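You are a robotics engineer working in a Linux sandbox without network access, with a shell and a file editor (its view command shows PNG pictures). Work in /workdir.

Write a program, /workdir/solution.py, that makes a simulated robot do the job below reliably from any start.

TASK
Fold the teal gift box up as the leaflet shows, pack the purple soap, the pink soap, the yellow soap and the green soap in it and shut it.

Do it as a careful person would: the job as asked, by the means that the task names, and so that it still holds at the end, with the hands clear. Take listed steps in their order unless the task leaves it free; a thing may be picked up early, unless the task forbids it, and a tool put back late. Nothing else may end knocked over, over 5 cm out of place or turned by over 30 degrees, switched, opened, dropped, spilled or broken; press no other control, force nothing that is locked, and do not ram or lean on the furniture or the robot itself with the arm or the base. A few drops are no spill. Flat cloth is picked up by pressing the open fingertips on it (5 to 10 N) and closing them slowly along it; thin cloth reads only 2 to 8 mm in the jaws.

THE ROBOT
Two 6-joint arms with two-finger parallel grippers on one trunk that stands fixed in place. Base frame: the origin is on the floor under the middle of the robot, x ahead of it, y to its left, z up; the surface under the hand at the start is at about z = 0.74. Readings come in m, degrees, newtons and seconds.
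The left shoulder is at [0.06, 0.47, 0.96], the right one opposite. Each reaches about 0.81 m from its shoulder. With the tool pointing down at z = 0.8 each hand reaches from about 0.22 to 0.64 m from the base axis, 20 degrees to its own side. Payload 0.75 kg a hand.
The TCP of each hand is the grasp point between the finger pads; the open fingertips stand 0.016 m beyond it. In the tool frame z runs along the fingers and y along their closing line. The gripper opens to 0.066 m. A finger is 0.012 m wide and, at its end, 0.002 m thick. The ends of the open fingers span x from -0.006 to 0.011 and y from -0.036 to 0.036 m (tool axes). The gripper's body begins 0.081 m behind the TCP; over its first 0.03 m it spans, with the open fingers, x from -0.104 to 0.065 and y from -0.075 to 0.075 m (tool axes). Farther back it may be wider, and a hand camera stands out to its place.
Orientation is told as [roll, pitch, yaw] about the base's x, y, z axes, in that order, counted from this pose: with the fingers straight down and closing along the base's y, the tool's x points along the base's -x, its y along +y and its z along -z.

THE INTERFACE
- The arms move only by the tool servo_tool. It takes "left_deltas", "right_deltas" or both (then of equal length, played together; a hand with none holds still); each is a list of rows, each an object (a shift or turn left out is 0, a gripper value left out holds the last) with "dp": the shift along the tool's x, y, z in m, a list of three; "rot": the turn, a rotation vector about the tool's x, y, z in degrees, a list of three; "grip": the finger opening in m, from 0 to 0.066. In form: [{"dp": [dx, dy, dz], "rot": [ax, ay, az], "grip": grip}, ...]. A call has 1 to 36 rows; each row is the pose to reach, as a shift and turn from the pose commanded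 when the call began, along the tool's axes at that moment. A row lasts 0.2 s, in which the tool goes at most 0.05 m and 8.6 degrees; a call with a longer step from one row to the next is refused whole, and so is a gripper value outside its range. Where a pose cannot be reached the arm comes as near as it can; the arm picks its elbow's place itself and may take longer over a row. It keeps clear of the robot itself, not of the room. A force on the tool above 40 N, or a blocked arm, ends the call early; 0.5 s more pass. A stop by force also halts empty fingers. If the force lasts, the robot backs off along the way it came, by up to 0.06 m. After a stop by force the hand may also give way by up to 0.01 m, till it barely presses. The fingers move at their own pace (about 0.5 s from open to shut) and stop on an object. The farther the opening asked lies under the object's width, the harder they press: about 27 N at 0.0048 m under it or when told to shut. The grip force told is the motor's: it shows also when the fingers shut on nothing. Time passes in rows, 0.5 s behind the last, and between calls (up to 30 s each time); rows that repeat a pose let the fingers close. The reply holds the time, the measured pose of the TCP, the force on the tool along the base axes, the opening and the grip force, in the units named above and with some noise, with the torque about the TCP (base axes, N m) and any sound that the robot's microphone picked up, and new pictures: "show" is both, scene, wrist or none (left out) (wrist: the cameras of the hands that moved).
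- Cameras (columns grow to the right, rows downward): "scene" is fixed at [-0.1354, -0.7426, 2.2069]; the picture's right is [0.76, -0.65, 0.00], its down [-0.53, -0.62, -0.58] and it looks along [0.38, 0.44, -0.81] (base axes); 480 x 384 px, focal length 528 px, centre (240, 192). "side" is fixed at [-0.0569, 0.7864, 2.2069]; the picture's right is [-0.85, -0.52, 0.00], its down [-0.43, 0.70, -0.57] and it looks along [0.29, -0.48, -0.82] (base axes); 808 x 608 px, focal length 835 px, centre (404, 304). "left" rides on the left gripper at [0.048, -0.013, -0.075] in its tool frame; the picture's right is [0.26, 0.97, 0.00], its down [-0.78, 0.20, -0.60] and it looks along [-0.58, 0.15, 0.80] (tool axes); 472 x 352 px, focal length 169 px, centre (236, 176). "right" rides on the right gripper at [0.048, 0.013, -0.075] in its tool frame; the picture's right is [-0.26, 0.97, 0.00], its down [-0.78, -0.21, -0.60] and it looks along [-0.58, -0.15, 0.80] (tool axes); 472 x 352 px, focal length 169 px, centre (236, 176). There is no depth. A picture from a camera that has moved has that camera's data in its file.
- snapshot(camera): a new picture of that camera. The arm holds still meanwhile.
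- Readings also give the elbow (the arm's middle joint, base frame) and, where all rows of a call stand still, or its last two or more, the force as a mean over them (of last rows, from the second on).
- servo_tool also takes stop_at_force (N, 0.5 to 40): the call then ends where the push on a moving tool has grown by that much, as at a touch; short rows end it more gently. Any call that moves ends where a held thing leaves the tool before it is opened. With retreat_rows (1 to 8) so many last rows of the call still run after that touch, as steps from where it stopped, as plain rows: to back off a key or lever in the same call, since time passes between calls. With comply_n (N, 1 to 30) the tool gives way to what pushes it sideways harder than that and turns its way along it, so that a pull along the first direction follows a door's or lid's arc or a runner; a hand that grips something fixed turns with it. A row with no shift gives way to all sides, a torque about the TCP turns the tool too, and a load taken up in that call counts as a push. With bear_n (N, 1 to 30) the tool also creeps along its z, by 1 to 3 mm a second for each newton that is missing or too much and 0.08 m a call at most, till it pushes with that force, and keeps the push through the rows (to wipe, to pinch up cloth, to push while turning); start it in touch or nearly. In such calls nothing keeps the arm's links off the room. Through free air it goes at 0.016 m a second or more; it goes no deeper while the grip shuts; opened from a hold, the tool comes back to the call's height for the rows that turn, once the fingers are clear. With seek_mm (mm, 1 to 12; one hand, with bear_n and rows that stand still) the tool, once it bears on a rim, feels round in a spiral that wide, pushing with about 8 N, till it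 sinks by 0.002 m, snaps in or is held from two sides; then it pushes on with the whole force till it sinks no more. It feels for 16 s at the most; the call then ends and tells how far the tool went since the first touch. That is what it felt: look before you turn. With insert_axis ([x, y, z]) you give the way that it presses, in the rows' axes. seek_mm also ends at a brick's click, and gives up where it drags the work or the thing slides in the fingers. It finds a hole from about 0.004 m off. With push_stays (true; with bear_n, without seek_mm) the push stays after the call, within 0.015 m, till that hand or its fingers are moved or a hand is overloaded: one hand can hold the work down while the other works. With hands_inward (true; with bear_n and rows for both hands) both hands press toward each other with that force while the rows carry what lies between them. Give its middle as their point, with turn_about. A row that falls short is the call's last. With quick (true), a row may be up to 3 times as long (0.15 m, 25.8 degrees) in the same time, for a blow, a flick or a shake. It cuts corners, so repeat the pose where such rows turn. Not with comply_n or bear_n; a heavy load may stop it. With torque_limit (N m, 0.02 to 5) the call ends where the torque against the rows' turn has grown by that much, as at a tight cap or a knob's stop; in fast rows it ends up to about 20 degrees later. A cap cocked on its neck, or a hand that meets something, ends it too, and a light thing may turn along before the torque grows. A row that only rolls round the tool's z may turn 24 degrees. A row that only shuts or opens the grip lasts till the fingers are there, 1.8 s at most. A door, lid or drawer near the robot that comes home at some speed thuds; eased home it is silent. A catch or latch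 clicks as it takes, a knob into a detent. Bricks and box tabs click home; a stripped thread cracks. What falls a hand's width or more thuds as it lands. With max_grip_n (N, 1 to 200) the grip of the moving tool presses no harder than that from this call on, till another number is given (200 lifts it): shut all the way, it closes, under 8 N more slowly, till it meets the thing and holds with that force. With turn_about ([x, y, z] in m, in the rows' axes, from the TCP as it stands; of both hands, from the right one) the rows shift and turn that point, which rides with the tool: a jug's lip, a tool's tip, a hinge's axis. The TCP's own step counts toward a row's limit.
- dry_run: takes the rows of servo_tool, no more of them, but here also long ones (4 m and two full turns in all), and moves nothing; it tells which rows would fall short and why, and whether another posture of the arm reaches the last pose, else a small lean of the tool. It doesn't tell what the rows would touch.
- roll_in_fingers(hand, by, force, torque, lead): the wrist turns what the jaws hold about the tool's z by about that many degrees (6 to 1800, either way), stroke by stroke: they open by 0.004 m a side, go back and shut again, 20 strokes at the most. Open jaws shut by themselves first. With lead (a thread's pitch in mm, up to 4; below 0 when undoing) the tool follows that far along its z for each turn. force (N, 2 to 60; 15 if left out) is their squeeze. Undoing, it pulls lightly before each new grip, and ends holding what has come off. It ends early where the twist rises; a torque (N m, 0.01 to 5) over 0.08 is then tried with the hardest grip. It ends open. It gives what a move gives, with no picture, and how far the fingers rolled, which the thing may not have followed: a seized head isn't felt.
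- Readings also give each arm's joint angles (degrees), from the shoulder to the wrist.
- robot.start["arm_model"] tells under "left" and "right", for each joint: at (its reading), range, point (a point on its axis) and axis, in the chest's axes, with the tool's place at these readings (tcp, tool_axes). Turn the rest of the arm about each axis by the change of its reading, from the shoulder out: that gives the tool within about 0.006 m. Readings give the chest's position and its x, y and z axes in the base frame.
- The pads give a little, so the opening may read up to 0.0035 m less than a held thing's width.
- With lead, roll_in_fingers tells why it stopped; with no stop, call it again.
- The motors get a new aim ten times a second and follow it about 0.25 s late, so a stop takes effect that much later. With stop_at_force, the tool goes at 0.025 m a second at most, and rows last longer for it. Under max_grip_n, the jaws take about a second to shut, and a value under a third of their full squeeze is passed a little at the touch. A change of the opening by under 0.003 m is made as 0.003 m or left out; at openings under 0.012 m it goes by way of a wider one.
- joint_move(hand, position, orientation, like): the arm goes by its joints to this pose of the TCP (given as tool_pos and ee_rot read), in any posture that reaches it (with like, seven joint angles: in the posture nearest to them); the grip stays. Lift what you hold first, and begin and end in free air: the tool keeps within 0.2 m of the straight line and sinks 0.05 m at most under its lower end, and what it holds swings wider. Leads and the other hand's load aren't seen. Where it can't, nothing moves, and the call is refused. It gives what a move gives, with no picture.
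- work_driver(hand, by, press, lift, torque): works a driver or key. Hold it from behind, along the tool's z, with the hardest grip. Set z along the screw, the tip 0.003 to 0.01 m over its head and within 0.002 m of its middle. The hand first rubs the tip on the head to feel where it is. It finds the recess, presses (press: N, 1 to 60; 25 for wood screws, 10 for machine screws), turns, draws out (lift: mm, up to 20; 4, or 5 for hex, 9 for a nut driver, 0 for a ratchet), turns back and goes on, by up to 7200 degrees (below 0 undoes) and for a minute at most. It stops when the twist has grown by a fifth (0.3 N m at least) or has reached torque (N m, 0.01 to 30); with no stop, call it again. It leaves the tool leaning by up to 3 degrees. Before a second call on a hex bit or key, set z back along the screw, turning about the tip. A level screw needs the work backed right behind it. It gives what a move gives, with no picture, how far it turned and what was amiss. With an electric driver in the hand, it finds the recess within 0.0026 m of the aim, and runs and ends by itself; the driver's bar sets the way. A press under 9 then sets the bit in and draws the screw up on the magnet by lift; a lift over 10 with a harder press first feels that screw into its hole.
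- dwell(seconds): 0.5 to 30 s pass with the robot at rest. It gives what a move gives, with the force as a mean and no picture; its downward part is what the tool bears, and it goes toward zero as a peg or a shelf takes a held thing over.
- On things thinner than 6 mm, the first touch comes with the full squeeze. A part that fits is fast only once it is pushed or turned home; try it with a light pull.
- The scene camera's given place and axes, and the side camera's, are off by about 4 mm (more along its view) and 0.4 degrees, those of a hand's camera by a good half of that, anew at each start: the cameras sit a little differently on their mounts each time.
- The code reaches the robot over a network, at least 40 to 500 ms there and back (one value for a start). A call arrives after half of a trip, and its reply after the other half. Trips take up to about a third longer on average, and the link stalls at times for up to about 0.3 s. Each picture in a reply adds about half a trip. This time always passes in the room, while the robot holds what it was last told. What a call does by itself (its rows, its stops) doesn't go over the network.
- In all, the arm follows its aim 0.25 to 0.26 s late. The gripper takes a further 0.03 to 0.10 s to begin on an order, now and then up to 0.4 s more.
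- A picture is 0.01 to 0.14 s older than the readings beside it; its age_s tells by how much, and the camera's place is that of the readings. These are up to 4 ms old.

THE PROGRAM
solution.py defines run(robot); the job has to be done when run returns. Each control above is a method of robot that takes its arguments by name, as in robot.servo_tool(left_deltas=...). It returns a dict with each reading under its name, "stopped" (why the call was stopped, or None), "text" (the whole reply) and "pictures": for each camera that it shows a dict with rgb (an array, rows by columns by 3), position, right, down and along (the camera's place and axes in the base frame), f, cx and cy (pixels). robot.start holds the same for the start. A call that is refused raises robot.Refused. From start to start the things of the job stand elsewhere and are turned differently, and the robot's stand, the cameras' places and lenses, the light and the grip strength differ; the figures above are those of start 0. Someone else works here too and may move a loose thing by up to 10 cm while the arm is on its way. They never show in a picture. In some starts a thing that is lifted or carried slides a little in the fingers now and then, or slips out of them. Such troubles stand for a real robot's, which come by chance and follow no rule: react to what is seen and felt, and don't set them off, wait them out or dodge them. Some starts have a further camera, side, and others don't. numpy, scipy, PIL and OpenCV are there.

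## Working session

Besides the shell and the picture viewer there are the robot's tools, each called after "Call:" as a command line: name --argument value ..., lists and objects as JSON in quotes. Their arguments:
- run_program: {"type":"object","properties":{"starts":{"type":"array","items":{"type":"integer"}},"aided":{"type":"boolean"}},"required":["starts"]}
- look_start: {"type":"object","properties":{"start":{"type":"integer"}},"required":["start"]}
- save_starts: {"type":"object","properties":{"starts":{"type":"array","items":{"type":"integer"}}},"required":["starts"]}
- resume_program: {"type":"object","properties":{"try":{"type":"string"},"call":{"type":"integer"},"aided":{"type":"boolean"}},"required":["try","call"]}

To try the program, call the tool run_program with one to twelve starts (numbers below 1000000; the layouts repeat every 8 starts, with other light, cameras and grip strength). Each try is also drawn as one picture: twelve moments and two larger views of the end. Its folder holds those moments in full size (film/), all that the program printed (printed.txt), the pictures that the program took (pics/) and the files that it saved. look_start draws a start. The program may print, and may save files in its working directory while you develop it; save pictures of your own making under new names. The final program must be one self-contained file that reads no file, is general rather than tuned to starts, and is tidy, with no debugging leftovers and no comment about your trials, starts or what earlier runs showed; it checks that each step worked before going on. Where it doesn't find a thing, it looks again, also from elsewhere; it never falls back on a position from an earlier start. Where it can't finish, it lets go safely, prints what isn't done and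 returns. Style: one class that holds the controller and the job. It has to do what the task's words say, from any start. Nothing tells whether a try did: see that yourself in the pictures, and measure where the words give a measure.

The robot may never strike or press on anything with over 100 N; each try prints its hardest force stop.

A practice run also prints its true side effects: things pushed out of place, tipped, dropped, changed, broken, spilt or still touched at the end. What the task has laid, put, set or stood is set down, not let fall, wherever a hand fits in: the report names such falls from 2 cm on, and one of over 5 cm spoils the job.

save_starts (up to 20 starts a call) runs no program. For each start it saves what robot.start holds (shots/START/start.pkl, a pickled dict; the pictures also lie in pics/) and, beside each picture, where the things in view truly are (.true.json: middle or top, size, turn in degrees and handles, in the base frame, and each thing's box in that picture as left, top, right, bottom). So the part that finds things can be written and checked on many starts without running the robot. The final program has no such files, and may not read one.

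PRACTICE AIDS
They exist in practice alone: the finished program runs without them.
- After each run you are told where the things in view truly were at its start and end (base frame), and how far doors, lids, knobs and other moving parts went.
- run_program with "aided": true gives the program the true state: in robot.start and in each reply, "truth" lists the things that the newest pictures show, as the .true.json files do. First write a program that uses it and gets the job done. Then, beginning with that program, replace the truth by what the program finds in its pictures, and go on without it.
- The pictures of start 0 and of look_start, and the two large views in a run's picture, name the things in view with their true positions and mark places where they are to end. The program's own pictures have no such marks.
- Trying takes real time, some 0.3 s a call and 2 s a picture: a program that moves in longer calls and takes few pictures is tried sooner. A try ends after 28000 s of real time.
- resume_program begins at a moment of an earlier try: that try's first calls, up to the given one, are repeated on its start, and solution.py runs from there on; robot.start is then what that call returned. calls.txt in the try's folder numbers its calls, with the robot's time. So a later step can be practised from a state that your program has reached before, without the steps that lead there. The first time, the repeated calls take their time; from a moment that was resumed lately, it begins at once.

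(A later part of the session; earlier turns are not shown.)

Call:
run_program --starts '[9,10,11,12,13,14,15,16]' --aided true

```text
start 9: the program ran to its end; ended at 1165 s after 480 calls; force stops 0; side effects: none; picture: runs/080_start9/film.png
truly, at the start (base frame, m): teal gift box middle [0.38, 0.002, 0.741], turned -94.0 degrees; purple soap middle [0.305, 0.281, 0.749], turned -85.0 degrees; teal gift box inside top [0.382, 0.001, 0.743], turned -94.0 degrees; pink soap middle [0.574, 0.206, 0.749], turned -94.0 degrees; yellow soap middle [0.306, -0.218, 0.749], turned -99.0 degrees; green soap middle [0.549, -0.213, 0.749], turned -49.0 degrees; teal gift box right side middle [0.371, -0.13, 0.741], turned to 0.0 degrees (shut 90.0, open 0.0); teal gift box right back ear middle [0.45, -0.136, 0.741], turned to 0.0 degrees (shut 90.0, open 0.0); teal gift box right front ear middle [0.29, -0.124, 0.741], turned to 0.0 degrees (shut 90.0, open 0.0); teal gift box back wall middle [0.46, -0.004, 0.741], turned to -0.0 degrees (shut 90.0, open 0.0); teal gift box right lid wing middle [0.528, -0.131, 0.741], turned to 0.0 degrees (shut 90.0, open 0.0); teal gift box front wall middle [0.301, 0.007, 0.741], turned to -0.0 degrees (shut 90.0, open 0.0); teal gift box left side middle [0.39, 0.133, 0.741], turned to 0.0 degrees (shut 90.0, open 0.0); teal gift box left front ear middle [0.309, 0.139, 0.741], turned to 0.0 degrees (shut 90.0, open 0.0); teal gift box lid middle [0.534, -0.01, 0.741], turned to -0.0 degrees (shut 90.0, open 0.0); teal gift box wall top middle [0.277, 0.009, 0.741], turned to -0.0 degrees (shut 90.0, open 0.0)
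truly, at the end (base frame, m): teal gift box middle [0.37, 0.056, 0.741], turned -178.0 degrees; purple soap middle [0.445, 0.056, 0.752], turned -178.0 degrees; teal gift box inside top [0.37, 0.054, 0.743], turned -178.0 degrees; yellow soap middle [0.296, 0.05, 0.752], turned -177.0 degrees; green soap middle [0.345, 0.05, 0.752], turned -177.0 degrees; teal gift box wall top middle [0.368, 0.112, 0.783], turned to 82.5 degrees (shut 90.0, open 0.0); teal gift box front wall middle [0.368, 0.115, 0.762], turned to 89.3 degrees (shut 90.0, open 0.0); teal gift box inner wall middle [0.368, 0.108, 0.763], turned to 96.4 degrees (shut 90.0, open 0.0); teal gift box lid flap middle [0.369, 0.103, 0.761], turned to 83.9 degrees (shut 90.0, open 0.0); teal gift box left front ear middle [0.454, 0.115, 0.762], turned to 89.5 degrees (shut 90.0, open 0.0); teal gift box lid middle [0.371, 0.048, 0.78], turned to 95.6 degrees (shut 90.0, open 0.0); teal gift box right front ear middle [0.282, 0.108, 0.762], turned to 89.5 degrees (shut 90.0, open 0.0); teal gift box left side middle [0.482, 0.06, 0.762], turned to 89.8 degrees (shut 90.0, open 0.0); teal gift box right lid wing middle [0.266, 0.046, 0.765], turned to 98.2 degrees (shut 90.0, open 0.0); teal gift box right side middle [0.259, 0.051, 0.762], turned to 89.8 degrees (shut 90.0, open 0.0); teal gift box back wall middle [0.373, -0.005, 0.762], turned to 87.2 degrees (shut 90.0, open 0.0)
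truly, parts that move: teal gift box right side turns from 90 (shut) to 0 (open) degrees: 0 at the start, 0 to 131.1 on the way, 89.8 at the end; teal gift box right back ear turns from 90 (shut) to 0 (open) degrees: 0 at the start, -0.1 to 143 on the way, 91.7 at the end; teal gift box right front ear turns from 90 (shut) to 0 (open) degrees: 0 at the start, 0 to 141.9 on the way, 89.5 at the end; teal gift box back wall turns from 90 (shut) to 0 (open) degrees: -0 at the start, -0.5 to 90.8 on the way, 87.2 at the end; teal gift box right lid wing turns from 90 (shut) to 0 (open) degrees: 0 at the start, 0 to 165 on the way, 98.2 at the end; teal gift box front wall turns from 90 (shut) to 0 (open) degrees: -0 at the start, -3.2 to 92.4 on the way, 89.3 at the end; teal gift box left side turns from 90 (shut) to 0 (open) degrees: 0 at the start, 0 to 129.4 on the way, 89.8 at the end; teal gift box left front ear turns from 90 (shut) to 0 (open) degrees: 0 at the start, 0 to 143.8 on the way, 89.5 at the end
SUMMARY done 9 calls 480 back=89 front=89 inner=96 lbe=92 lfe=90 ls=90 lw=100 lid=96 rbe=92 rfe=90 rs=89 rw=98 top=82 tuck=84

start 10: the program ran to its end; ended at 1236 s after 492 calls; force stops 0; side effects: none; picture: runs/080_start10/film.png
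truly, at the start (base frame, m): teal gift box middle [0.395, 0.04, 0.741], turned -89.0 degrees; purple soap middle [0.426, 0.257, 0.749], turned -124.0 degrees; teal gift box inside top [0.397, 0.04, 0.743], turned -89.0 degrees; pink soap middle [0.587, 0.273, 0.749], turned -65.0 degrees; yellow soap middle [0.304, -0.189, 0.749], turned -130.0 degrees; green soap middle [0.476, -0.22, 0.749], turned -68.0 degrees; teal gift box left side middle [0.392, 0.172, 0.741], turned to 0.0 degrees (shut 90.0, open 0.0); teal gift box left back ear middle [0.471, 0.173, 0.741], turned to 0.0 degrees (shut 90.0, open 0.0); teal gift box left front ear middle [0.311, 0.17, 0.741], turned to 0.0 degrees (shut 90.0, open 0.0); teal gift box left lid wing middle [0.549, 0.165, 0.741], turned to 0.0 degrees (shut 90.0, open 0.0); teal gift box right front ear middle [0.317, -0.094, 0.741], turned to 0.0 degrees (shut 90.0, open 0.0); teal gift box back wall middle [0.475, 0.041, 0.741], turned to -0.0 degrees (shut 90.0, open 0.0); teal gift box right side middle [0.399, -0.093, 0.741], turned to 0.0 degrees (shut 90.0, open 0.0); teal gift box front wall middle [0.316, 0.038, 0.741], turned to -0.0 degrees (shut 90.0, open 0.0); teal gift box wall top middle [0.292, 0.037, 0.741], turned to -0.0 degrees (shut 90.0, open 0.0); teal gift box lid middle [0.55, 0.043, 0.741], turned to -0.0 degrees (shut 90.0, open 0.0)
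truly, at the end (base frame, m): teal gift box middle [0.371, 0.051, 0.741], turned -179.0 degrees; purple soap middle [0.445, 0.049, 0.752], turned -179.0 degrees; pink soap middle [0.397, 0.046, 0.752], turned -179.0 degrees; yellow soap middle [0.296, 0.053, 0.752], turned -178.0 degrees; green soap middle [0.346, 0.052, 0.752], turned -178.0 degrees; teal gift box wall top middle [0.369, 0.107, 0.783], turned to 82.5 degrees (shut 90.0, open 0.0); teal gift box front wall middle [0.369, 0.11, 0.762], turned to 89.3 degrees (shut 90.0, open 0.0); teal gift box inner wall middle [0.369, 0.103, 0.763], turned to 96.4 degrees (shut 90.0, open 0.0); teal gift box lid flap middle [0.369, 0.099, 0.765], turned to 85.6 degrees (shut 90.0, open 0.0); teal gift box left front ear middle [0.455, 0.109, 0.762], turned to 89.5 degrees (shut 90.0, open 0.0); teal gift box lid middle [0.371, 0.044, 0.782], turned to 93.8 degrees (shut 90.0, open 0.0); teal gift box right front ear middle [0.283, 0.105, 0.762], turned to 89.5 degrees (shut 90.0, open 0.0); teal gift box left lid wing middle [0.477, 0.049, 0.767], turned to 93.4 degrees (shut 90.0, open 0.0); teal gift box left side middle [0.482, 0.054, 0.762], turned to 89.7 degrees (shut 90.0, open 0.0); teal gift box back wall middle [0.372, -0.009, 0.762], turned to 87.0 degrees (shut 90.0, open 0.0); teal gift box right side middle [0.259, 0.048, 0.762], turned to 89.7 degrees (shut 90.0, open 0.0)
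truly, parts that move: teal gift box left side turns from 90 (shut) to 0 (open) degrees: 0 at the start, 0 to 133.3 on the way, 89.7 at the end; teal gift box left back ear turns from 90 (shut) to 0 (open) degrees: 0 at the start, 0 to 143.4 on the way, 92.1 at the end; teal gift box left front ear turns from 90 (shut) to 0 (open) degrees: 0 at the start, 0 to 143.3 on the way, 89.5 at the end; teal gift box left lid wing turns from 90 (shut) to 0 (open) degrees: 0 at the start, 0 to 157.2 on the way, 93.4 at the end; teal gift box right front ear turns from 90 (shut) to 0 (open) degrees: 0 at the start, 0 to 144.2 on the way, 89.5 at the end; teal gift box back wall turns from 90 (shut) to 0 (open) degrees: -0 at the start, -1.4 to 90.7 on the way, 87 at the end; teal gift box right side turns from 90 (shut) to 0 (open) degrees: 0 at the start, 0 to 132.9 on the way, 89.7 at the end; teal gift box front wall turns from 90 (shut) to 0 (open) degrees: -0 at the start, -3.4 to 92 on the way, 89.3 at the end
SUMMARY done 9 calls 492 back=87 front=89 inner=96 lbe=92 lfe=90 ls=90 lw=93 lid=94 rbe=93 rfe=90 rs=89 rw=100 top=82 tuck=86

start 11: the program ran to its end; ended at 1164 s after 482 calls; force stops 0; side effects: none; picture: runs/080_start11/film.png
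truly, at the start (base frame, m): teal gift box middle [0.385, -0.019, 0.741], turned -95.0 degrees; purple soap middle [0.331, 0.287, 0.749], turned -66.0 degrees; teal gift box inside top [0.387, -0.019, 0.743], turned -95.0 degrees; pink soap middle [0.508, 0.283, 0.749], turned -134.0 degrees; yellow soap middle [0.298, -0.246, 0.749], turned -104.0 degrees; green soap middle [0.415, -0.236, 0.749], turned -58.0 degrees; teal gift box left front ear middle [0.316, 0.12, 0.741], turned to 0.0 degrees (shut 90.0, open 0.0); teal gift box left side middle [0.397, 0.113, 0.741], turned to 0.0 degrees (shut 90.0, open 0.0); teal gift box front wall middle [0.305, -0.011, 0.741], turned to -0.0 degrees (shut 90.0, open 0.0); teal gift box left back ear middle [0.476, 0.105, 0.741], turned to 0.0 degrees (shut 90.0, open 0.0); teal gift box wall top middle [0.282, -0.009, 0.741], turned to -0.0 degrees (shut 90.0, open 0.0); teal gift box inner wall middle [0.258, -0.007, 0.741], turned to -0.0 degrees (shut 90.0, open 0.0); teal gift box right front ear middle [0.292, -0.143, 0.741], turned to 0.0 degrees (shut 90.0, open 0.0); teal gift box right side middle [0.373, -0.15, 0.741], turned to 0.0 degrees (shut 90.0, open 0.0); teal gift box back wall middle [0.464, -0.026, 0.741], turned to -0.0 degrees (shut 90.0, open 0.0); teal gift box left lid wing middle [0.552, 0.088, 0.741], turned to 0.0 degrees (shut 90.0, open 0.0)
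truly, at the end (base frame, m): teal gift box middle [0.371, 0.042, 0.741], turned -177.0 degrees; purple soap middle [0.445, 0.046, 0.752], turned -178.0 degrees; teal gift box inside top [0.371, 0.04, 0.743], turned -177.0 degrees; pink soap middle [0.397, 0.044, 0.752], turned -178.0 degrees; yellow soap middle [0.297, 0.033, 0.752], turned -176.0 degrees; green soap middle [0.346, 0.038, 0.752], turned -178.0 degrees; teal gift box wall top middle [0.367, 0.098, 0.783], turned to 83.5 degrees (shut 90.0, open 0.0); teal gift box front wall middle [0.367, 0.101, 0.762], turned to 89.3 degrees (shut 90.0, open 0.0); teal gift box inner wall middle [0.367, 0.094, 0.763], turned to 95.5 degrees (shut 90.0, open 0.0); teal gift box lid flap middle [0.368, 0.089, 0.761], turned to 83.9 degrees (shut 90.0, open 0.0); teal gift box lid middle [0.371, 0.035, 0.78], turned to 95.6 degrees (shut 90.0, open 0.0); teal gift box right front ear middle [0.281, 0.092, 0.762], turned to 89.5 degrees (shut 90.0, open 0.0); teal gift box left lid wing middle [0.475, 0.042, 0.765], turned to 99.5 degrees (shut 90.0, open 0.0); teal gift box left side middle [0.482, 0.048, 0.762], turned to 89.7 degrees (shut 90.0, open 0.0); teal gift box back wall middle [0.374, -0.018, 0.762], turned to 87.2 degrees (shut 90.0, open 0.0); teal gift box right lid wing middle [0.266, 0.03, 0.765], turned to 99.4 degrees (shut 90.0, open 0.0)
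truly, parts that move: teal gift box left front ear turns from 90 (shut) to 0 (open) degrees: 0 at the start, 0 to 143.7 on the way, 89.5 at the end; teal gift box left side turns from 90 (shut) to 0 (open) degrees: 0 at the start, -0.1 to 131.5 on the way, 89.7 at the end; teal gift box front wall turns from 90 (shut) to 0 (open) degrees: -0 at the start, -3.6 to 92.3 on the way, 89.3 at the end; teal gift box left back ear turns from 90 (shut) to 0 (open) degrees: 0 at the start, 0 to 143.6 on the way, 89.6 at the end; teal gift box wall top turns from 90 (shut) to 0 (open) degrees: -0 at the start, -2.7 to 94 on the way, 83.5 at the end; teal gift box inner wall turns from 90 (shut) to 0 (open) degrees: -0 at the start, -5.3 to 121.4 on the way, 95.5 at the end; teal gift box right front ear turns from 90 (shut) to 0 (open) degrees: 0 at the start, 0 to 142.7 on the way, 89.5 at the end; teal gift box right side turns from 90 (shut) to 0 (open) degrees: 0 at the start, -0.1 to 133.2 on the way, 89 at the end
park soap: the right hand holds 0.0 mm
pack soap: the right hand holds 0.0 mm
SUMMARY done 9 calls 482 back=87 front=89 inner=96 lbe=90 lfe=90 ls=90 lw=100 lid=96 rbe=89 rfe=90 rs=89 rw=99 top=84 tuck=84

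start 12: the program ran to its end; ended at 1046 s after 444 calls; force stops 0; side effects: none; picture: runs/080_start12/film.png
truly, at the start (base frame, m): teal gift box middle [0.387, 0.028, 0.741], turned -59.0 degrees; purple soap middle [0.434, 0.323, 0.749], turned -83.0 degrees; teal gift box inside top [0.388, 0.029, 0.743], turned -59.0 degrees; pink soap middle [0.551, 0.316, 0.749], turned -103.0 degrees; yellow soap middle [0.508, -0.168, 0.749], turned -112.0 degrees; green soap middle [0.603, -0.264, 0.749], turned -54.0 degrees; teal gift box left side middle [0.318, 0.141, 0.741], turned to 0.0 degrees (shut 90.0, open 0.0); teal gift box left back ear middle [0.385, 0.182, 0.741], turned to 0.0 degrees (shut 90.0, open 0.0); teal gift box left front ear middle [0.249, 0.098, 0.741], turned to -0.0 degrees (shut 90.0, open 0.0); teal gift box right front ear middle [0.386, -0.127, 0.741], turned to 0.0 degrees (shut 90.0, open 0.0); teal gift box back wall middle [0.455, 0.07, 0.741], turned to -0.0 degrees (shut 90.0, open 0.0); teal gift box inner wall middle [0.278, -0.038, 0.741], turned to -0.0 degrees (shut 90.0, open 0.0); teal gift box front wall middle [0.319, -0.014, 0.741], turned to -0.0 degrees (shut 90.0, open 0.0); teal gift box wall top middle [0.298, -0.026, 0.741], turned to -0.0 degrees (shut 90.0, open 0.0); teal gift box left lid wing middle [0.457, 0.214, 0.741], turned to 0.0 degrees (shut 90.0, open 0.0); teal gift box right side middle [0.456, -0.085, 0.741], turned to 0.0 degrees (shut 90.0, open 0.0)
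truly, at the end (base frame, m): teal gift box middle [0.371, 0.049, 0.741], turned -176.0 degrees; purple soap middle [0.445, 0.052, 0.752], turned -175.0 degrees; teal gift box inside top [0.371, 0.048, 0.743], turned -176.0 degrees; pink soap middle [0.398, 0.048, 0.752], turned -176.0 degrees; yellow soap middle [0.296, 0.044, 0.752], turned -176.0 degrees; green soap middle [0.347, 0.049, 0.752], turned -177.0 degrees; teal gift box wall top middle [0.367, 0.105, 0.783], turned to 82.8 degrees (shut 90.0, open 0.0); teal gift box front wall middle [0.366, 0.109, 0.762], turned to 89.3 degrees (shut 90.0, open 0.0); teal gift box inner wall middle [0.367, 0.101, 0.763], turned to 96.1 degrees (shut 90.0, open 0.0); teal gift box lid flap middle [0.367, 0.097, 0.764], turned to 85.5 degrees (shut 90.0, open 0.0); teal gift box left front ear middle [0.452, 0.111, 0.762], turned to 89.5 degrees (shut 90.0, open 0.0); teal gift box lid middle [0.371, 0.042, 0.782], turned to 93.9 degrees (shut 90.0, open 0.0); teal gift box right front ear middle [0.281, 0.099, 0.762], turned to 89.5 degrees (shut 90.0, open 0.0); teal gift box back wall middle [0.375, -0.011, 0.762], turned to 87.0 degrees (shut 90.0, open 0.0); teal gift box left lid wing middle [0.476, 0.052, 0.767], turned to 96.2 degrees (shut 90.0, open 0.0); teal gift box left side middle [0.482, 0.058, 0.762], turned to 89.7 degrees (shut 90.0, open 0.0)
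truly, parts that move: teal gift box left side turns from 90 (shut) to 0 (open) degrees: 0 at the start, 0 to 132.2 on the way, 89.7 at the end; teal gift box left back ear turns from 90 (shut) to 0 (open) degrees: 0 at the start, -0.8 to 143.7 on the way, 92.5 at the end; teal gift box left front ear turns from 90 (shut) to 0 (open) degrees: -0 at the start, -0 to 141.4 on the way, 89.5 at the end; teal gift box right front ear turns from 90 (shut) to 0 (open) degrees: 0 at the start, 0 to 138.4 on the way, 89.5 at the end; teal gift box back wall turns from 90 (shut) to 0 (open) degrees: -0 at the start, -1 to 90.7 on the way, 87 at the end; teal gift box inner wall turns from 90 (shut) to 0 (open) degrees: -0 at the start, -5.9 to 121.2 on the way, 96.1 at the end; teal gift box front wall turns from 90 (shut) to 0 (open) degrees: -0 at the start, -2.5 to 92.2 on the way, 89.3 at the end; teal gift box wall top turns from 90 (shut) to 0 (open) degrees: -0 at the start, -2.8 to 94.1 on the way, 82.8 at the end
SUMMARY done 9 calls 444 back=87 front=89 inner=96 lbe=92 lfe=90 ls=90 lw=96 lid=94 rbe=93 rfe=90 rs=89 rw=100 top=83 tuck=86

start 13: the program ran to its end; ended at 1264 s after 568 calls; force stops 0; side effects: none; picture: runs/080_start13/film.png
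truly, at the start (base frame, m): teal gift box middle [0.403, 0.03, 0.741], turned -87.0 degrees; purple soap middle [0.4, 0.305, 0.749], turned -98.0 degrees; teal gift box inside top [0.404, 0.03, 0.743], turned -87.0 degrees; pink soap middle [0.583, 0.272, 0.749], turned -66.0 degrees; yellow soap middle [0.308, -0.215, 0.749], turned -73.0 degrees; green soap middle [0.587, -0.198, 0.749], turned -85.0 degrees; teal gift box left front ear middle [0.314, 0.157, 0.741], turned to 0.0 degrees (shut 90.0, open 0.0); teal gift box left side middle [0.395, 0.162, 0.741], turned to 0.0 degrees (shut 90.0, open 0.0); teal gift box front wall middle [0.323, 0.025, 0.741], turned to -0.0 degrees (shut 90.0, open 0.0); teal gift box wall top middle [0.299, 0.024, 0.741], turned to -0.0 degrees (shut 90.0, open 0.0); teal gift box inner wall middle [0.276, 0.023, 0.741], turned to -0.0 degrees (shut 90.0, open 0.0); teal gift box left back ear middle [0.474, 0.166, 0.741], turned to 0.0 degrees (shut 90.0, open 0.0); teal gift box right front ear middle [0.329, -0.107, 0.741], turned to 0.0 degrees (shut 90.0, open 0.0); teal gift box back wall middle [0.482, 0.034, 0.741], turned to -0.0 degrees (shut 90.0, open 0.0); teal gift box right side middle [0.41, -0.102, 0.741], turned to 0.0 degrees (shut 90.0, open 0.0); teal gift box left lid wing middle [0.552, 0.16, 0.741], turned to 0.0 degrees (shut 90.0, open 0.0)
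truly, at the end (base frame, m): teal gift box middle [0.371, 0.045, 0.741], turned -178.0 degrees; purple soap middle [0.443, 0.038, 0.752], turned -177.0 degrees; teal gift box inside top [0.371, 0.043, 0.743], turned -178.0 degrees; pink soap middle [0.395, 0.038, 0.752], turned -178.0 degrees; yellow soap middle [0.296, 0.037, 0.752], turned -178.0 degrees; green soap middle [0.347, 0.036, 0.752], turned -179.0 degrees; teal gift box wall top middle [0.369, 0.101, 0.783], turned to 81.9 degrees (shut 90.0, open 0.0); teal gift box lid flap middle [0.372, -0.003, 0.886], turned to 54.0 degrees (shut 90.0, open 0.0); teal gift box lid middle [0.373, -0.029, 0.827], turned to 49.6 degrees (shut 90.0, open 0.0); teal gift box front wall middle [0.369, 0.104, 0.762], turned to 89.3 degrees (shut 90.0, open 0.0); teal gift box inner wall middle [0.369, 0.097, 0.763], turned to 97.0 degrees (shut 90.0, open 0.0); teal gift box left front ear middle [0.455, 0.103, 0.763], turned to 89.5 degrees (shut 90.0, open 0.0); teal gift box right front ear middle [0.283, 0.098, 0.762], turned to 89.5 degrees (shut 90.0, open 0.0); teal gift box left lid wing middle [0.478, -0.011, 0.826], turned to 93.6 degrees (shut 90.0, open 0.0); teal gift box right lid wing middle [0.267, -0.017, 0.826], turned to 95.1 degrees (shut 90.0, open 0.0); teal gift box back wall middle [0.373, -0.027, 0.758], turned to 51.9 degrees (shut 90.0, open 0.0)
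truly, parts that move: teal gift box left front ear turns from 90 (shut) to 0 (open) degrees: 0 at the start, 0 to 143.2 on the way, 89.5 at the end; teal gift box left side turns from 90 (shut) to 0 (open) degrees: 0 at the start, 0 to 128.2 on the way, 88.7 at the end; teal gift box front wall turns from 90 (shut) to 0 (open) degrees: -0 at the start, -5.5 to 92.3 on the way, 89.3 at the end; teal gift box wall top turns from 90 (shut) to 0 (open) degrees: -0 at the start, -3.4 to 94.1 on the way, 81.9 at the end; teal gift box inner wall turns from 90 (shut) to 0 (open) degrees: -0 at the start, -5.4 to 123.2 on the way, 97 at the end; teal gift box left back ear turns from 90 (shut) to 0 (open) degrees: 0 at the start, 0 to 142.3 on the way, 90.1 at the end; teal gift box right front ear turns from 90 (shut) to 0 (open) degrees: 0 at the start, 0 to 143.2 on the way, 89.5 at the end; teal gift box back wall turns from 90 (shut) to 0 (open) degrees: -0 at the start, -1.3 to 90.9 on the way, 51.9 at the end
pack soap: the left hand holds 0.0 mm
Trouble the back does not stay folded
SUMMARY done 8 calls 568 back=52 front=89 inner=97 lbe=90 lfe=90 ls=89 lw=94 lid=50 rbe=90 rfe=90 rs=89 rw=95 top=82 tuck=54

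start 14: the program ran to its end; ended at 1020 s after 444 calls; force stops 0; side effects: none; picture: runs/080_start14/film.png
truly, at the start (base frame, m): teal gift box middle [0.401, 0.014, 0.741], turned -93.0 degrees; purple soap middle [0.382, 0.235, 0.749], turned -72.0 degrees; teal gift box inside top [0.403, 0.014, 0.743], turned -93.0 degrees; pink soap middle [0.556, 0.276, 0.749], turned -66.0 degrees; yellow soap middle [0.467, -0.233, 0.749], turned -88.0 degrees; green soap middle [0.616, -0.274, 0.749], turned -95.0 degrees; teal gift box left side middle [0.409, 0.146, 0.741], turned to 0.0 degrees (shut 90.0, open 0.0); teal gift box left front ear middle [0.327, 0.15, 0.741], turned to 0.0 degrees (shut 90.0, open 0.0); teal gift box left back ear middle [0.487, 0.141, 0.741], turned to 0.0 degrees (shut 90.0, open 0.0); teal gift box left lid wing middle [0.564, 0.127, 0.741], turned to 0.0 degrees (shut 90.0, open 0.0); teal gift box front wall middle [0.322, 0.018, 0.741], turned to -0.0 degrees (shut 90.0, open 0.0); teal gift box back wall middle [0.481, 0.009, 0.741], turned to -0.0 degrees (shut 90.0, open 0.0); teal gift box wall top middle [0.298, 0.019, 0.741], turned to -0.0 degrees (shut 90.0, open 0.0); teal gift box inner wall middle [0.274, 0.021, 0.741], turned to -0.0 degrees (shut 90.0, open 0.0); teal gift box right front ear middle [0.313, -0.114, 0.741], turned to 0.0 degrees (shut 90.0, open 0.0); teal gift box right side middle [0.394, -0.118, 0.741], turned to 0.0 degrees (shut 90.0, open 0.0)
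truly, at the end (base frame, m): teal gift box middle [0.366, 0.049, 0.741], turned -177.0 degrees; purple soap middle [0.441, 0.047, 0.752], turned -177.0 degrees; teal gift box inside top [0.366, 0.047, 0.743], turned -177.0 degrees; pink soap middle [0.392, 0.043, 0.752], turned -176.0 degrees; yellow soap middle [0.291, 0.04, 0.752], turned -175.0 degrees; green soap middle [0.34, 0.041, 0.752], turned -177.0 degrees; teal gift box wall top middle [0.363, 0.105, 0.783], turned to 82.8 degrees (shut 90.0, open 0.0); teal gift box front wall middle [0.363, 0.108, 0.762], turned to 89.3 degrees (shut 90.0, open 0.0); teal gift box inner wall middle [0.363, 0.101, 0.763], turned to 96.1 degrees (shut 90.0, open 0.0); teal gift box lid flap middle [0.364, 0.096, 0.762], turned to 84.6 degrees (shut 90.0, open 0.0); teal gift box left front ear middle [0.449, 0.109, 0.762], turned to 89.5 degrees (shut 90.0, open 0.0); teal gift box lid middle [0.366, 0.042, 0.781], turned to 94.9 degrees (shut 90.0, open 0.0); teal gift box right front ear middle [0.277, 0.1, 0.762], turned to 89.5 degrees (shut 90.0, open 0.0); teal gift box left lid wing middle [0.471, 0.049, 0.766], turned to 97.6 degrees (shut 90.0, open 0.0); teal gift box left side middle [0.478, 0.054, 0.762], turned to 89.8 degrees (shut 90.0, open 0.0); teal gift box back wall middle [0.369, -0.012, 0.762], turned to 87.1 degrees (shut 90.0, open 0.0)
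truly, parts that move: teal gift box left side turns from 90 (shut) to 0 (open) degrees: 0 at the start, -0.1 to 131.5 on the way, 89.8 at the end; teal gift box left front ear turns from 90 (shut) to 0 (open) degrees: 0 at the start, 0 to 142.1 on the way, 89.5 at the end; teal gift box left back ear turns from 90 (shut) to 0 (open) degrees: 0 at the start, 0 to 144.3 on the way, 90.7 at the end; teal gift box left lid wing turns from 90 (shut) to 0 (open) degrees: 0 at the start, 0 to 164 on the way, 97.6 at the end; teal gift box front wall turns from 90 (shut) to 0 (open) degrees: -0 at the start, -3.3 to 92.3 on the way, 89.3 at the end; teal gift box back wall turns from 90 (shut) to 0 (open) degrees: -0 at the start, -1.5 to 90.7 on the way, 87.1 at the end; teal gift box wall top turns from 90 (shut) to 0 (open) degrees: -0 at the start, -2.5 to 94 on the way, 82.8 at the end; teal gift box inner wall turns from 90 (shut) to 0 (open) degrees: -0 at the start, -5.5 to 121.4 on the way, 96.1 at the end
SUMMARY done 9 calls 444 back=87 front=89 inner=96 lbe=91 lfe=90 ls=90 lw=98 lid=95 rbe=89 rfe=90 rs=90 rw=98 top=83 tuck=85

start 15: the program ran to its end; ended at 1222 s after 462 calls; force stops 0; side effects: none; picture: runs/080_start15/film.png
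truly, at the start (base frame, m): teal gift box middle [0.402, -0.002, 0.741], turned -84.0 degrees; purple soap middle [0.443, 0.202, 0.749], turned -75.0 degrees; teal gift box inside top [0.404, -0.002, 0.743], turned -84.0 degrees; pink soap middle [0.613, 0.293, 0.749], turned -123.0 degrees; yellow soap middle [0.379, -0.273, 0.749], turned -95.0 degrees; green soap middle [0.563, -0.224, 0.749], turned -65.0 degrees; teal gift box left side middle [0.388, 0.13, 0.741], turned to 0.0 degrees (shut 90.0, open 0.0); teal gift box left back ear middle [0.467, 0.137, 0.741], turned to 0.0 degrees (shut 90.0, open 0.0); teal gift box left front ear middle [0.307, 0.121, 0.741], turned to 0.0 degrees (shut 90.0, open 0.0); teal gift box left lid wing middle [0.545, 0.136, 0.741], turned to 0.0 degrees (shut 90.0, open 0.0); teal gift box back wall middle [0.481, 0.006, 0.741], turned to -0.0 degrees (shut 90.0, open 0.0); teal gift box front wall middle [0.323, -0.01, 0.741], turned to -0.0 degrees (shut 90.0, open 0.0); teal gift box wall top middle [0.299, -0.013, 0.741], turned to -0.0 degrees (shut 90.0, open 0.0); teal gift box inner wall middle [0.276, -0.015, 0.741], turned to -0.0 degrees (shut 90.0, open 0.0); teal gift box lid middle [0.556, 0.014, 0.741], turned to -0.0 degrees (shut 90.0, open 0.0); teal gift box right front ear middle [0.335, -0.142, 0.741], turned to 0.0 degrees (shut 90.0, open 0.0)
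truly, at the end (base frame, m): teal gift box middle [0.364, 0.046, 0.741], turned -176.0 degrees; purple soap middle [0.439, 0.049, 0.752], turned -179.0 degrees; teal gift box inside top [0.364, 0.045, 0.743], turned -176.0 degrees; pink soap middle [0.391, 0.048, 0.752], turned -176.0 degrees; yellow soap middle [0.29, 0.038, 0.752], turned -176.0 degrees; green soap middle [0.337, 0.041, 0.752], turned -176.0 degrees; teal gift box wall top middle [0.361, 0.102, 0.783], turned to 82.9 degrees (shut 90.0, open 0.0); teal gift box front wall middle [0.361, 0.106, 0.762], turned to 89.3 degrees (shut 90.0, open 0.0); teal gift box inner wall middle [0.361, 0.099, 0.763], turned to 96.0 degrees (shut 90.0, open 0.0); teal gift box lid flap middle [0.361, 0.094, 0.762], turned to 84.4 degrees (shut 90.0, open 0.0); teal gift box left front ear middle [0.447, 0.108, 0.762], turned to 89.5 degrees (shut 90.0, open 0.0); teal gift box lid middle [0.365, 0.039, 0.78], turned to 95.0 degrees (shut 90.0, open 0.0); teal gift box right front ear middle [0.275, 0.097, 0.762], turned to 89.5 degrees (shut 90.0, open 0.0); teal gift box left lid wing middle [0.468, 0.048, 0.766], turned to 102.0 degrees (shut 90.0, open 0.0); teal gift box left side middle [0.476, 0.053, 0.762], turned to 89.7 degrees (shut 90.0, open 0.0); teal gift box back wall middle [0.368, -0.014, 0.762], turned to 87.1 degrees (shut 90.0, open 0.0)
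truly, parts that move: teal gift box left side turns from 90 (shut) to 0 (open) degrees: 0 at the start, -0.1 to 133.5 on the way, 89.7 at the end; teal gift box left back ear turns from 90 (shut) to 0 (open) degrees: 0 at the start, 0 to 141.7 on the way, 91.4 at the end; teal gift box left front ear turns from 90 (shut) to 0 (open) degrees: 0 at the start, 0 to 143.3 on the way, 89.5 at the end; teal gift box left lid wing turns from 90 (shut) to 0 (open) degrees: 0 at the start, 0 to 171.3 on the way, 102 at the end; teal gift box back wall turns from 90 (shut) to 0 (open) degrees: -0 at the start, -2 to 90.7 on the way, 87.1 at the end; teal gift box front wall turns from 90 (shut) to 0 (open) degrees: -0 at the start, -3.5 to 92.4 on the way, 89.3 at the end; teal gift box wall top turns from 90 (shut) to 0 (open) degrees: -0 at the start, -3.5 to 94 on the way, 82.9 at the end; teal gift box inner wall turns from 90 (shut) to 0 (open) degrees: -0 at the start, -6.7 to 121.3 on the way, 96 at the end
SUMMARY done 9 calls 462 back=87 front=89 inner=96 lbe=91 lfe=90 ls=90 lw=102 lid=95 rbe=91 rfe=90 rs=89 rw=96 top=83 tuck=84

start 16: the program ran to its end; ended at 1196 s after 493 calls; force stops 0; side effects: none; picture: runs/080_start16/film.png
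truly, at the start (base frame, m): teal gift box middle [0.388, -0.002, 0.741], turned -101.0 degrees; purple soap middle [0.404, 0.27, 0.749], turned -46.0 degrees; teal gift box inside top [0.389, -0.002, 0.743], turned -101.0 degrees; pink soap middle [0.604, 0.185, 0.749], turned -60.0 degrees; yellow soap middle [0.395, -0.284, 0.749], turned -68.0 degrees; green soap middle [0.506, -0.23, 0.749], turned -107.0 degrees; teal gift box right side middle [0.363, -0.131, 0.741], turned to 0.0 degrees (shut 90.0, open 0.0); teal gift box right back ear middle [0.441, -0.146, 0.741], turned to 0.0 degrees (shut 90.0, open 0.0); teal gift box left front ear middle [0.333, 0.143, 0.741], turned to 0.0 degrees (shut 90.0, open 0.0); teal gift box right front ear middle [0.283, -0.116, 0.741], turned to 0.0 degrees (shut 90.0, open 0.0); teal gift box left side middle [0.413, 0.128, 0.741], turned to 0.0 degrees (shut 90.0, open 0.0); teal gift box right lid wing middle [0.519, -0.151, 0.741], turned to 0.0 degrees (shut 90.0, open 0.0); teal gift box wall top middle [0.286, 0.018, 0.741], turned to -0.0 degrees (shut 90.0, open 0.0); teal gift box front wall middle [0.309, 0.013, 0.741], turned to -0.0 degrees (shut 90.0, open 0.0); teal gift box inner wall middle [0.263, 0.022, 0.741], turned to -0.0 degrees (shut 90.0, open 0.0); teal gift box back wall middle [0.466, -0.017, 0.741], turned to -0.0 degrees (shut 90.0, open 0.0)
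truly, at the end (base frame, m): teal gift box middle [0.366, 0.048, 0.741], turned -178.0 degrees; purple soap middle [0.439, 0.044, 0.752], turned -179.0 degrees; teal gift box inside top [0.366, 0.047, 0.743], turned -178.0 degrees; pink soap middle [0.391, 0.042, 0.752], turned -178.0 degrees; yellow soap middle [0.291, 0.041, 0.752], turned -178.0 degrees; green soap middle [0.339, 0.043, 0.752], turned -177.0 degrees; teal gift box wall top middle [0.365, 0.104, 0.783], turned to 82.2 degrees (shut 90.0, open 0.0); teal gift box front wall middle [0.364, 0.108, 0.762], turned to 89.3 degrees (shut 90.0, open 0.0); teal gift box inner wall middle [0.365, 0.101, 0.763], turned to 96.7 degrees (shut 90.0, open 0.0); teal gift box lid flap middle [0.365, 0.096, 0.76], turned to 83.5 degrees (shut 90.0, open 0.0); teal gift box left front ear middle [0.45, 0.107, 0.762], turned to 89.5 degrees (shut 90.0, open 0.0); teal gift box lid middle [0.366, 0.041, 0.779], turned to 95.9 degrees (shut 90.0, open 0.0); teal gift box right front ear middle [0.279, 0.102, 0.762], turned to 89.5 degrees (shut 90.0, open 0.0); teal gift box left lid wing middle [0.471, 0.046, 0.765], turned to 99.2 degrees (shut 90.0, open 0.0); teal gift box left side middle [0.478, 0.052, 0.762], turned to 89.8 degrees (shut 90.0, open 0.0); teal gift box back wall middle [0.368, -0.012, 0.762], turned to 87.2 degrees (shut 90.0, open 0.0)
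truly, parts that move: teal gift box right side turns from 90 (shut) to 0 (open) degrees: 0 at the start, -0.1 to 130.3 on the way, 89.5 at the end; teal gift box right back ear turns from 90 (shut) to 0 (open) degrees: 0 at the start, 0 to 144.4 on the way, 89.5 at the end; teal gift box left front ear turns from 90 (shut) to 0 (open) degrees: 0 at the start, -0.3 to 141.5 on the way, 89.5 at the end; teal gift box right front ear turns from 90 (shut) to 0 (open) degrees: 0 at the start, 0 to 143.8 on the way, 89.5 at the end; teal gift box left side turns from 90 (shut) to 0 (open) degrees: 0 at the start, -0.1 to 134.2 on the way, 89.8 at the end; teal gift box right lid wing turns from 90 (shut) to 0 (open) degrees: 0 at the start, 0 to 167.6 on the way, 99.7 at the end; teal gift box wall top turns from 90 (shut) to 0 (open) degrees: -0 at the start, -2.7 to 94 on the way, 82.2 at the end; teal gift box front wall turns from 90 (shut) to 0 (open) degrees: -0 at the start, -3.7 to 92.1 on the way, 89.3 at the end
start side: the arm was led out of reach
SUMMARY done 9 calls 493 back=87 front=89 inner=97 lbe=90 lfe=90 ls=90 lw=99 lid=96 rbe=90 rfe=90 rs=90 rw=100 top=82 tuck=84
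```

```bash
cd /workdir; grep -v "every row" runs/080_start13/out.txt | sed -n '/== ck 5/,$p' | grep -E "flap over|ins:fold|== ck|steer \|.*tuck|ready|guide|left out|pressed|alone|shu:|app:shut|the |> " | sed -E 's/([0-9]\.[0-9])[0-9]{6,}/\1/' | cut -c1-165
```

```text
== ck 5 call 235 t 506.5
257 flap over | lw=166 | ([0.346, -0.044, 0.742], 1.0, 0) | err L [ 2  1 -1] R [-1  2  0] Ft -1.6 0.4
261 ins:fold a0.98 n593 mv [-3  2  1] err [ 0.2 -0.1  0.3] lw=101~2(99.2)
283 flap over | rw=168 | ([0.349, 0.057, 0.742], 0.0, 0) | err L [3 1 3] R [-1  0 -2] Ft -0.2 -1.4
287 ins:fold a0.99 n653 mv [-2 -1 -1] err [-1.1 -0.7  0.1] rw=105~2(100.8)
305 steer | tuck=80 | ([0.394, 0.092, 0.742], -90.0, 0) | err L [ 1 -1  2] R [-4 -3 -2] Ft -0.0 -1.6
306 steer | tuck=93 | ([0.394, 0.092, 0.742], -90.0, 0) | err L [ 1 -1  2] R [-3 -3 -2] Ft -0.0 -1.7
307 steer | tuck=100 | ([0.394, 0.092, 0.742], -90.0, 0) | err L [ 1 -1  2] R [-2 -3 -2] Ft -0.0 -1.8
308 steer | tuck=105 | ([0.394, 0.092, 0.742], -90.0, 0) | err L [ 1 -1  2] R [-1 -3 -4] Ft -0.0 -2.2
309 flap over | tuck=110 | ([0.394, 0.092, 0.742], -90.0, 0) | err L [ 1 -1  2] R [-1 -2 -3] Ft -0.0 -2.0
313 ins:fold a0.98 n589 mv [10  0 -1] err [ 1.6 -1.3  0.3] tuck=64~2(64.4)
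== ck 6 call 313 t 684.8
337 ins:fold a0.97 n323 mv [ 4  3 -1] err [ 1.8 -0.1 -0.3] back=46~0(46.5)
== ck 7 call 337 t 756.4
  > 401 stopped in row 6 (left hand): the held thing left the tool; the commanded pose is now the measured one
pack soap: the left hand holds 0.0 mm
== ck 8 call 428 t 949.4
441 app:shut_lid a0.86 n438 mv [-2 -1 -1] err [ 0.9 -0.4 -0.2] 
448 ready | lid=55 | ([0.369, 0.038, 0.741], -89.0, 0) | err L [ 1  2 -1] R [2 3 3] Ft -0.6 0.2
450 shu:attempt a0.99 n172 mv [5 3 0] err [6.3 0.1 0.6] lid=50~1(55.3)
451 steer | lid=59 tuck=67 | ([0.37, 0.038, 0.741], -89.0, 0) | err L [0 4 0] R [0 3 2] Ft -0.8 0.4
452 steer | tuck=91 | ([0.371, 0.038, 0.741], -89.0, 0) | err L [ 2  5 -2] R [1 3 2] Ft -2.4 0.0
453 steer | tuck=110 | ([0.371, 0.038, 0.741], -89.0, 0) | err L [ 1  2 -1] R [1 3 2] Ft -2.7 -0.1
454 steer | lid=62 tuck=116 | ([0.371, 0.038, 0.741], -89.0, 0) | err L [ 0 -1  5] R [1 3 1] Ft -2.4 0.1
455 guide 0.0118 [-0.0481 -0.0013  0.0392]
456 steer | tuck=98 | ([0.372, 0.037, 0.741], -89.0, 0) | err L [ 0 -1  3] R [3 0 6] Ft -0.5 -1.0
457 steer | tuck=94 | ([0.376, 0.041, 0.741], -89.0, 0) | err L [3 3 3] R [ 7  1 11] Ft -1.3 -1.6
461 left out | back=87 lbe=89 lid=82 rbe=89 tuck=53 | ([0.374, 0.048, 0.741], -87.0, 0) | err L [-1 -1  0] R [4 4 4] Ft 0.4 0.4
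463 pressed | back=91 lid=84 tuck=36 | ([0.374, 0.048, 0.741], -87.0, 0) | err L [-1 -1  0] R [3 4 6] Ft 0.4 0.5
464 left alone | back=52 lid=49 tuck=53 | ([0.374, 0.05, 0.741], -87.0, 0) | err L [ 0 -1  0] R [-1  1  1] Ft -0.0 0.5
468 ins:fold a0.91 n404 mv [-1 10  1] err [ 1.4 -2.2 -0.1] back=64~1(51.8) lid=33~2(48.9) tuck=67~1(53.2)
471 app:shut_lid a0.88 n430 mv [-3 -5  0] err [-1.6 -7.3  0.1] 
478 ready | back=82 rbe=89 | ([0.379, 0.047, 0.741], -87.0, 0) | err L [ 1  0 -1] R [ 6  5 15] Ft -0.3 0.0
480 shu:attempt a0.94 n181 mv [9 4 1] err [ 2.4 -0.7 -0. ] lid=55~1(61.1)
481 steer | back=91 lid=56 tuck=70 | ([0.38, 0.047, 0.741], -87.0, 0) | err L [-2  1  0] R [-1  7 16] Ft -0.1 0.8
482 steer | lid=53 tuck=95 | ([0.38, 0.048, 0.741], -87.0, 0) | err L [-1  0  3] R [-1  8 16] Ft -0.7 0.8
483 steer | tuck=109 | ([0.381, 0.048, 0.741], -87.0, 0) | err L [0 1 2] R [ 0  8 16] Ft -0.8 1.1
484 steer | lid=60 tuck=116 | ([0.382, 0.049, 0.741], -87.0, 0) | err L [1 1 2] R [ 2  8 16] Ft -0.8 1.5
485 guide 0.0125 [-0.0506  0.0023  0.0374]
486 steer | lid=65 tuck=99 | ([0.383, 0.049, 0.741], -87.0, 0) | err L [3 0 2] R [ 2  8 15] Ft -1.0 -0.3
487 steer | tuck=94 | ([0.383, 0.048, 0.741], -87.0, 0) | err L [3 0 3] R [ 2  9 16] Ft -1.3 0.2
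488 steer | back=88 lid=68 tuck=90 | ([0.383, 0.048, 0.741], -87.0, 0) | err L [3 1 4] R [ 3  6 17] Ft -1.8 0.5
491 left out | back=84 lw=96 lid=75 tuck=53 | ([0.383, 0.052, 0.741], -86.0, 0) | err L [-3 -1 -2] R [ 4  7 14] Ft 0.6 0.6
493 pressed | lid=83 | ([0.383, 0.051, 0.741], -86.0, 0) | err L [-3 -1 -1] R [ 4  6 13] Ft 0.5 0.6
494 left alone | back=52 lid=49 | ([0.383, 0.052, 0.741], -86.0, 0) | err L [0 0 0] R [-3  1  0] Ft -0.1 0.8
498 ins:fold a0.91 n367 mv [3 3 0] err [ 1.  -3.1 -0.2] back=62~1(51.8) lid=35~2(48.8) tuck=66~1(53.9)
501 app:shut_lid a0.88 n434 mv [-3 -4  0] err [-1.9 -6.9 -0.1] 
508 ready | back=79 rbe=88 rw=95 | ([0.389, 0.051, 0.741], -84.0, 0) | err L [ 0  1 -1] R [ 7  4 14] Ft -0.4 -0.2
510 shu:attempt a0.90 n202 mv [6 6 2] err [-1.5 -0.1  0.8] lid=7~1(60.4)
511 steer | back=91 lid=54 rbe=90 tuck=66 | ([0.389, 0.052, 0.741], -84.0, 0) | err L [3 0 0] R [ 0  7 16] Ft -0.8 0.7
512 steer | lid=51 tuck=95 | ([0.389, 0.052, 0.741], -84.0, 0) | err L [ 3 -1  1] R [ 0  7 16] Ft -1.6 0.4
513 steer | tuck=107 | ([0.39, 0.052, 0.741], -84.0, 0) | err L [2 0 1] R [ 0  7 16] Ft -2.0 0.5
514 steer | lid=55 tuck=115 | ([0.39, 0.052, 0.741], -84.0, 0) | err L [ 2 -1  3] R [ 1  7 16] Ft -1.9 0.9
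515 guide 0.0122 [-0.0495  0.0018  0.037 ]
516 steer | lid=59 tuck=96 | ([0.39, 0.052, 0.741], -84.0, 0) | err L [2 0 2] R [ 1  8 16] Ft -0.9 -0.4
517 steer | lid=61 tuck=92 | ([0.39, 0.052, 0.741], -84.0, 0) | err L [2 0 2] R [ 2  8 16] Ft -1.3 0.1
521 left out | back=85 lw=94 lid=76 tuck=54 | ([0.389, 0.057, 0.741], -83.0, 0) | err L [-2 -2 -2] R [ 3  7 13] Ft 0.7 0.7
523 pressed | lid=83 | ([0.389, 0.057, 0.741], -83.0, 0) | err L [-2 -2 -2] R [ 3  8 13] Ft 0.6 0.8
524 left alone | back=52 lid=49 | ([0.389, 0.058, 0.741], -83.0, 0) | err L [0 1 0] R [-2  1  0] Ft -0.2 0.9
528 ins:fold a0.90 n351 mv [4 5 1] err [ 1.7 -1.8  0.1] back=59~1(51.8) lid=38~1(48.9) tuck=66~1(54.0)
541 app:shut_lid a0.89 n448 mv [-2 -6  0] err [-0.7 -5.3  0.1] 
548 ready | back=87 lid=53 | ([0.365, 0.038, 0.741], -89.0, 0) | err L [ 1  0 -1] R [ 3  7 14] Ft -0.6 0.4
550 shu:attempt a0.88 n142 mv [7 4 0] err [4.9 0.4 0.4] lid=-0~2(53.3)
551 steer | back=91 lid=50 rbe=90 tuck=58 | ([0.367, 0.04, 0.741], -89.0, 0) | err L [2 0 0] R [-2  6 13] Ft -0.2 0.9
552 steer | tuck=79 | ([0.368, 0.041, 0.741], -89.0, 0) | err L [ 2  5 -2] R [ 0  6 13] Ft -1.8 0.8
553 steer | tuck=94 | ([0.368, 0.041, 0.741], -89.0, 0) | err L [ 3  6 -3] R [ 0  6 13] Ft -2.8 1.0
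554 steer | tuck=108 | ([0.369, 0.041, 0.741], -89.0, 0) | err L [1 0 2] R [ 0  7 13] Ft -2.9 1.4
555 guide 0.0134 [-0.05   -0.      0.0357]
556 steer | lid=56 tuck=95 | ([0.37, 0.04, 0.741], -89.0, 0) | err L [0 0 0] R [ 2  6 13] Ft -0.9 -0.5
558 steer | lid=67 tuck=99 | ([0.371, 0.041, 0.741], -89.0, 0) | err L [2 1 1] R [ 3  7 13] Ft -1.6 0.3
559 steer | lid=70 tuck=101 | ([0.371, 0.041, 0.741], -89.0, 0) | err L [2 1 1] R [ 3  6 13] Ft -2.1 0.7
561 left out | back=86 lid=84 tuck=53 | ([0.371, 0.044, 0.741], -88.0, 0) | err L [-1 -2  0] R [1 2 2] Ft 0.3 0.5
563 pressed | back=91 tuck=37 | ([0.371, 0.044, 0.741], -88.0, 0) | err L [-2 -1  0] R [1 4 5] Ft 0.2 0.5
564 left alone | back=52 lid=50 tuck=54 | ([0.371, 0.045, 0.741], -88.0, 0) | err L [1 0 0] R [0 1 0] Ft -0.2 0.6
568 ins:fold a0.91 n370 mv [1 6 0] err [ 0.5 -0.2 -0.5] back=56~1(51.9) lid=43~2(49.6) tuck=64~1(54.0)
Trouble the back does not stay folded
```

```bash
cd /workdir; for n in 9 10 11 12 13 14 15 16; do echo "--- $n: $(grep -E 'ins:fold' runs/080_start$n/out.txt | sed -E 's/.*\] ([a-z]+=.*)$/\1/; s/~[0-9]+//g; s/ top=.*//' | tr '\n' ';')"; grep -E "later|alone" runs/080_start$n/out.txt | cut -d'|' -f1,2 | tr '\n' ';'; echo; done
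```

```text
--- 9: ls=20(17.3) lfe=6(9.8);rs=18(16.7) rfe=-6(9.9);ls=70(76.4);rs=74(77.5);lfe=85(85.0) rbe=85(84.7);lbe=84(84.9) rfe=85(83.9);front=40(36.0);front=91(89.3);lw=103(100.4);rw=103(98.8);tuck=52(61.6);back=44(44.1);back=83(88.7) lid=93(95.6) tuck=97(83.9);
470 left alone |  ;477 later |  ;480 later |  ;
--- 10: ls=19(17.3) lfe=16(8.0);rs=17(15.9) rfe=6(10.5);ls=68(78.9);rs=75(78.6);lfe=87(85.0) rbe=86(85.6);lbe=85(85.0) rfe=85(85.4);front=40(36.9);front=90(89.3);lw=51(93.5);lw=96(93.5);rw=106(100.6);tuck=61(63.0);back=49(47.3);back=83(87.0) lid=93(93.8) tuck=97(85.6);
482 left alone | back=87 ;489 later |  ;492 later |  ;
--- 11: ls=16(16.7) lfe=8(5.9);rs=19(17.9) rfe=6(11.3);ls=78(77.7);rs=74(78.8);lfe=85(85.0) rbe=85(84.8);lbe=85(84.9) rfe=85(84.3);front=40(37.2);front=90(89.3);lw=104(100.1);rw=105(100.0);tuck=58(62.2);back=43(46.9);back=85(87.2) lid=92(95.6) tuck=97(83.9);
472 left alone |  ;479 later |  ;482 later |  ;
--- 12: ls=23(21.2) lfe=13(7.1);rs=19(17.8) rfe=6(7.2);ls=71(78.2);rs=73(76.7);lfe=85(83.8) rbe=84(85.5);lbe=85(85.0) rfe=94(82.0);front=45(41.4);front=88(89.3);lw=99(96.4);rw=104(100.9);tuck=57(68.4);back=43(46.1);back=86(87.0) lid=91(93.9) tuck=96(85.5);
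434 left alone | back=87 ;441 later |  ;444 later |  ;
--- 13: ls=18(18.0) lfe=4(8.2);rs=20(19.2) rfe=12(14.8);ls=71(75.6);rs=76(75.2);lfe=85(84.6) rbe=85(85.3);lbe=84(84.3) rfe=85(84.8);front=38(34.9);front=90(89.3);lw=101(99.2);rw=105(100.8);tuck=64(64.4);back=46(46.5);back=64(51.8) lid=33(48.9) tuck=67(53.2);back=62(51.8) lid=35(48.8) tuck=66(53.9);back=59(51.8) lid=38(48.9) tuck=66(54.0);back=56(51.9) lid=43(49.6) tuck=64(54.0);
464 left alone | back=52 lid=49 tuck=53 ;494 left alone | back=52 lid=49 ;524 left alone | back=52 lid=49 ;564 left alone | back=52 lid=50 tuck=54 ;
--- 14: ls=22(20.6) lfe=3(10.3);rs=18(16.7) rfe=14(9.3);ls=70(77.8);rs=76(77.8);lfe=85(84.1) rbe=84(84.8);lbe=85(85.3) rfe=85(84.9);front=43(39.1);front=90(89.3);lw=101(98.1);rw=102(98.1);tuck=61(70.0);back=44(46.2);back=84(87.1) lid=93(94.9) tuck=97(84.6);
434 left alone |  ;441 later |  ;444 later |  ;
--- 15: ls=20(19.4) lfe=-2(8.1);rs=20(19.0) rfe=12(12.1);ls=72(79.1);rs=77(77.8);lfe=85(85.0) rbe=86(85.4);lbe=85(84.0) rfe=85(84.8);front=37(34.4);front=89(89.3);lw=104(102.6);rw=102(96.5);tuck=68(63.5);back=44(47.4);back=87(87.1) lid=91(95.0) tuck=97(84.4);
452 left alone |  ;459 later |  ;462 later |  ;
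--- 16: ls=2(0.1) lfe=1(0.0);ls=24(24.5) lfe=3(1.3);rs=17(17.0) rfe=12(11.9);ls=75(79.5);rs=55(77.0);rs=83(77.0);lfe=85(83.9) rbe=86(85.5);lbe=85(85.1) rfe=85(85.2);front=36(35.0);front=89(89.3);lw=101(99.7);rw=106(100.2);tuck=62(65.1);back=45(46.9);back=90(87.2) lid=88(95.9) tuck=96(83.5);
483 left alone |  ;490 later |  ;493 later |  ;
```

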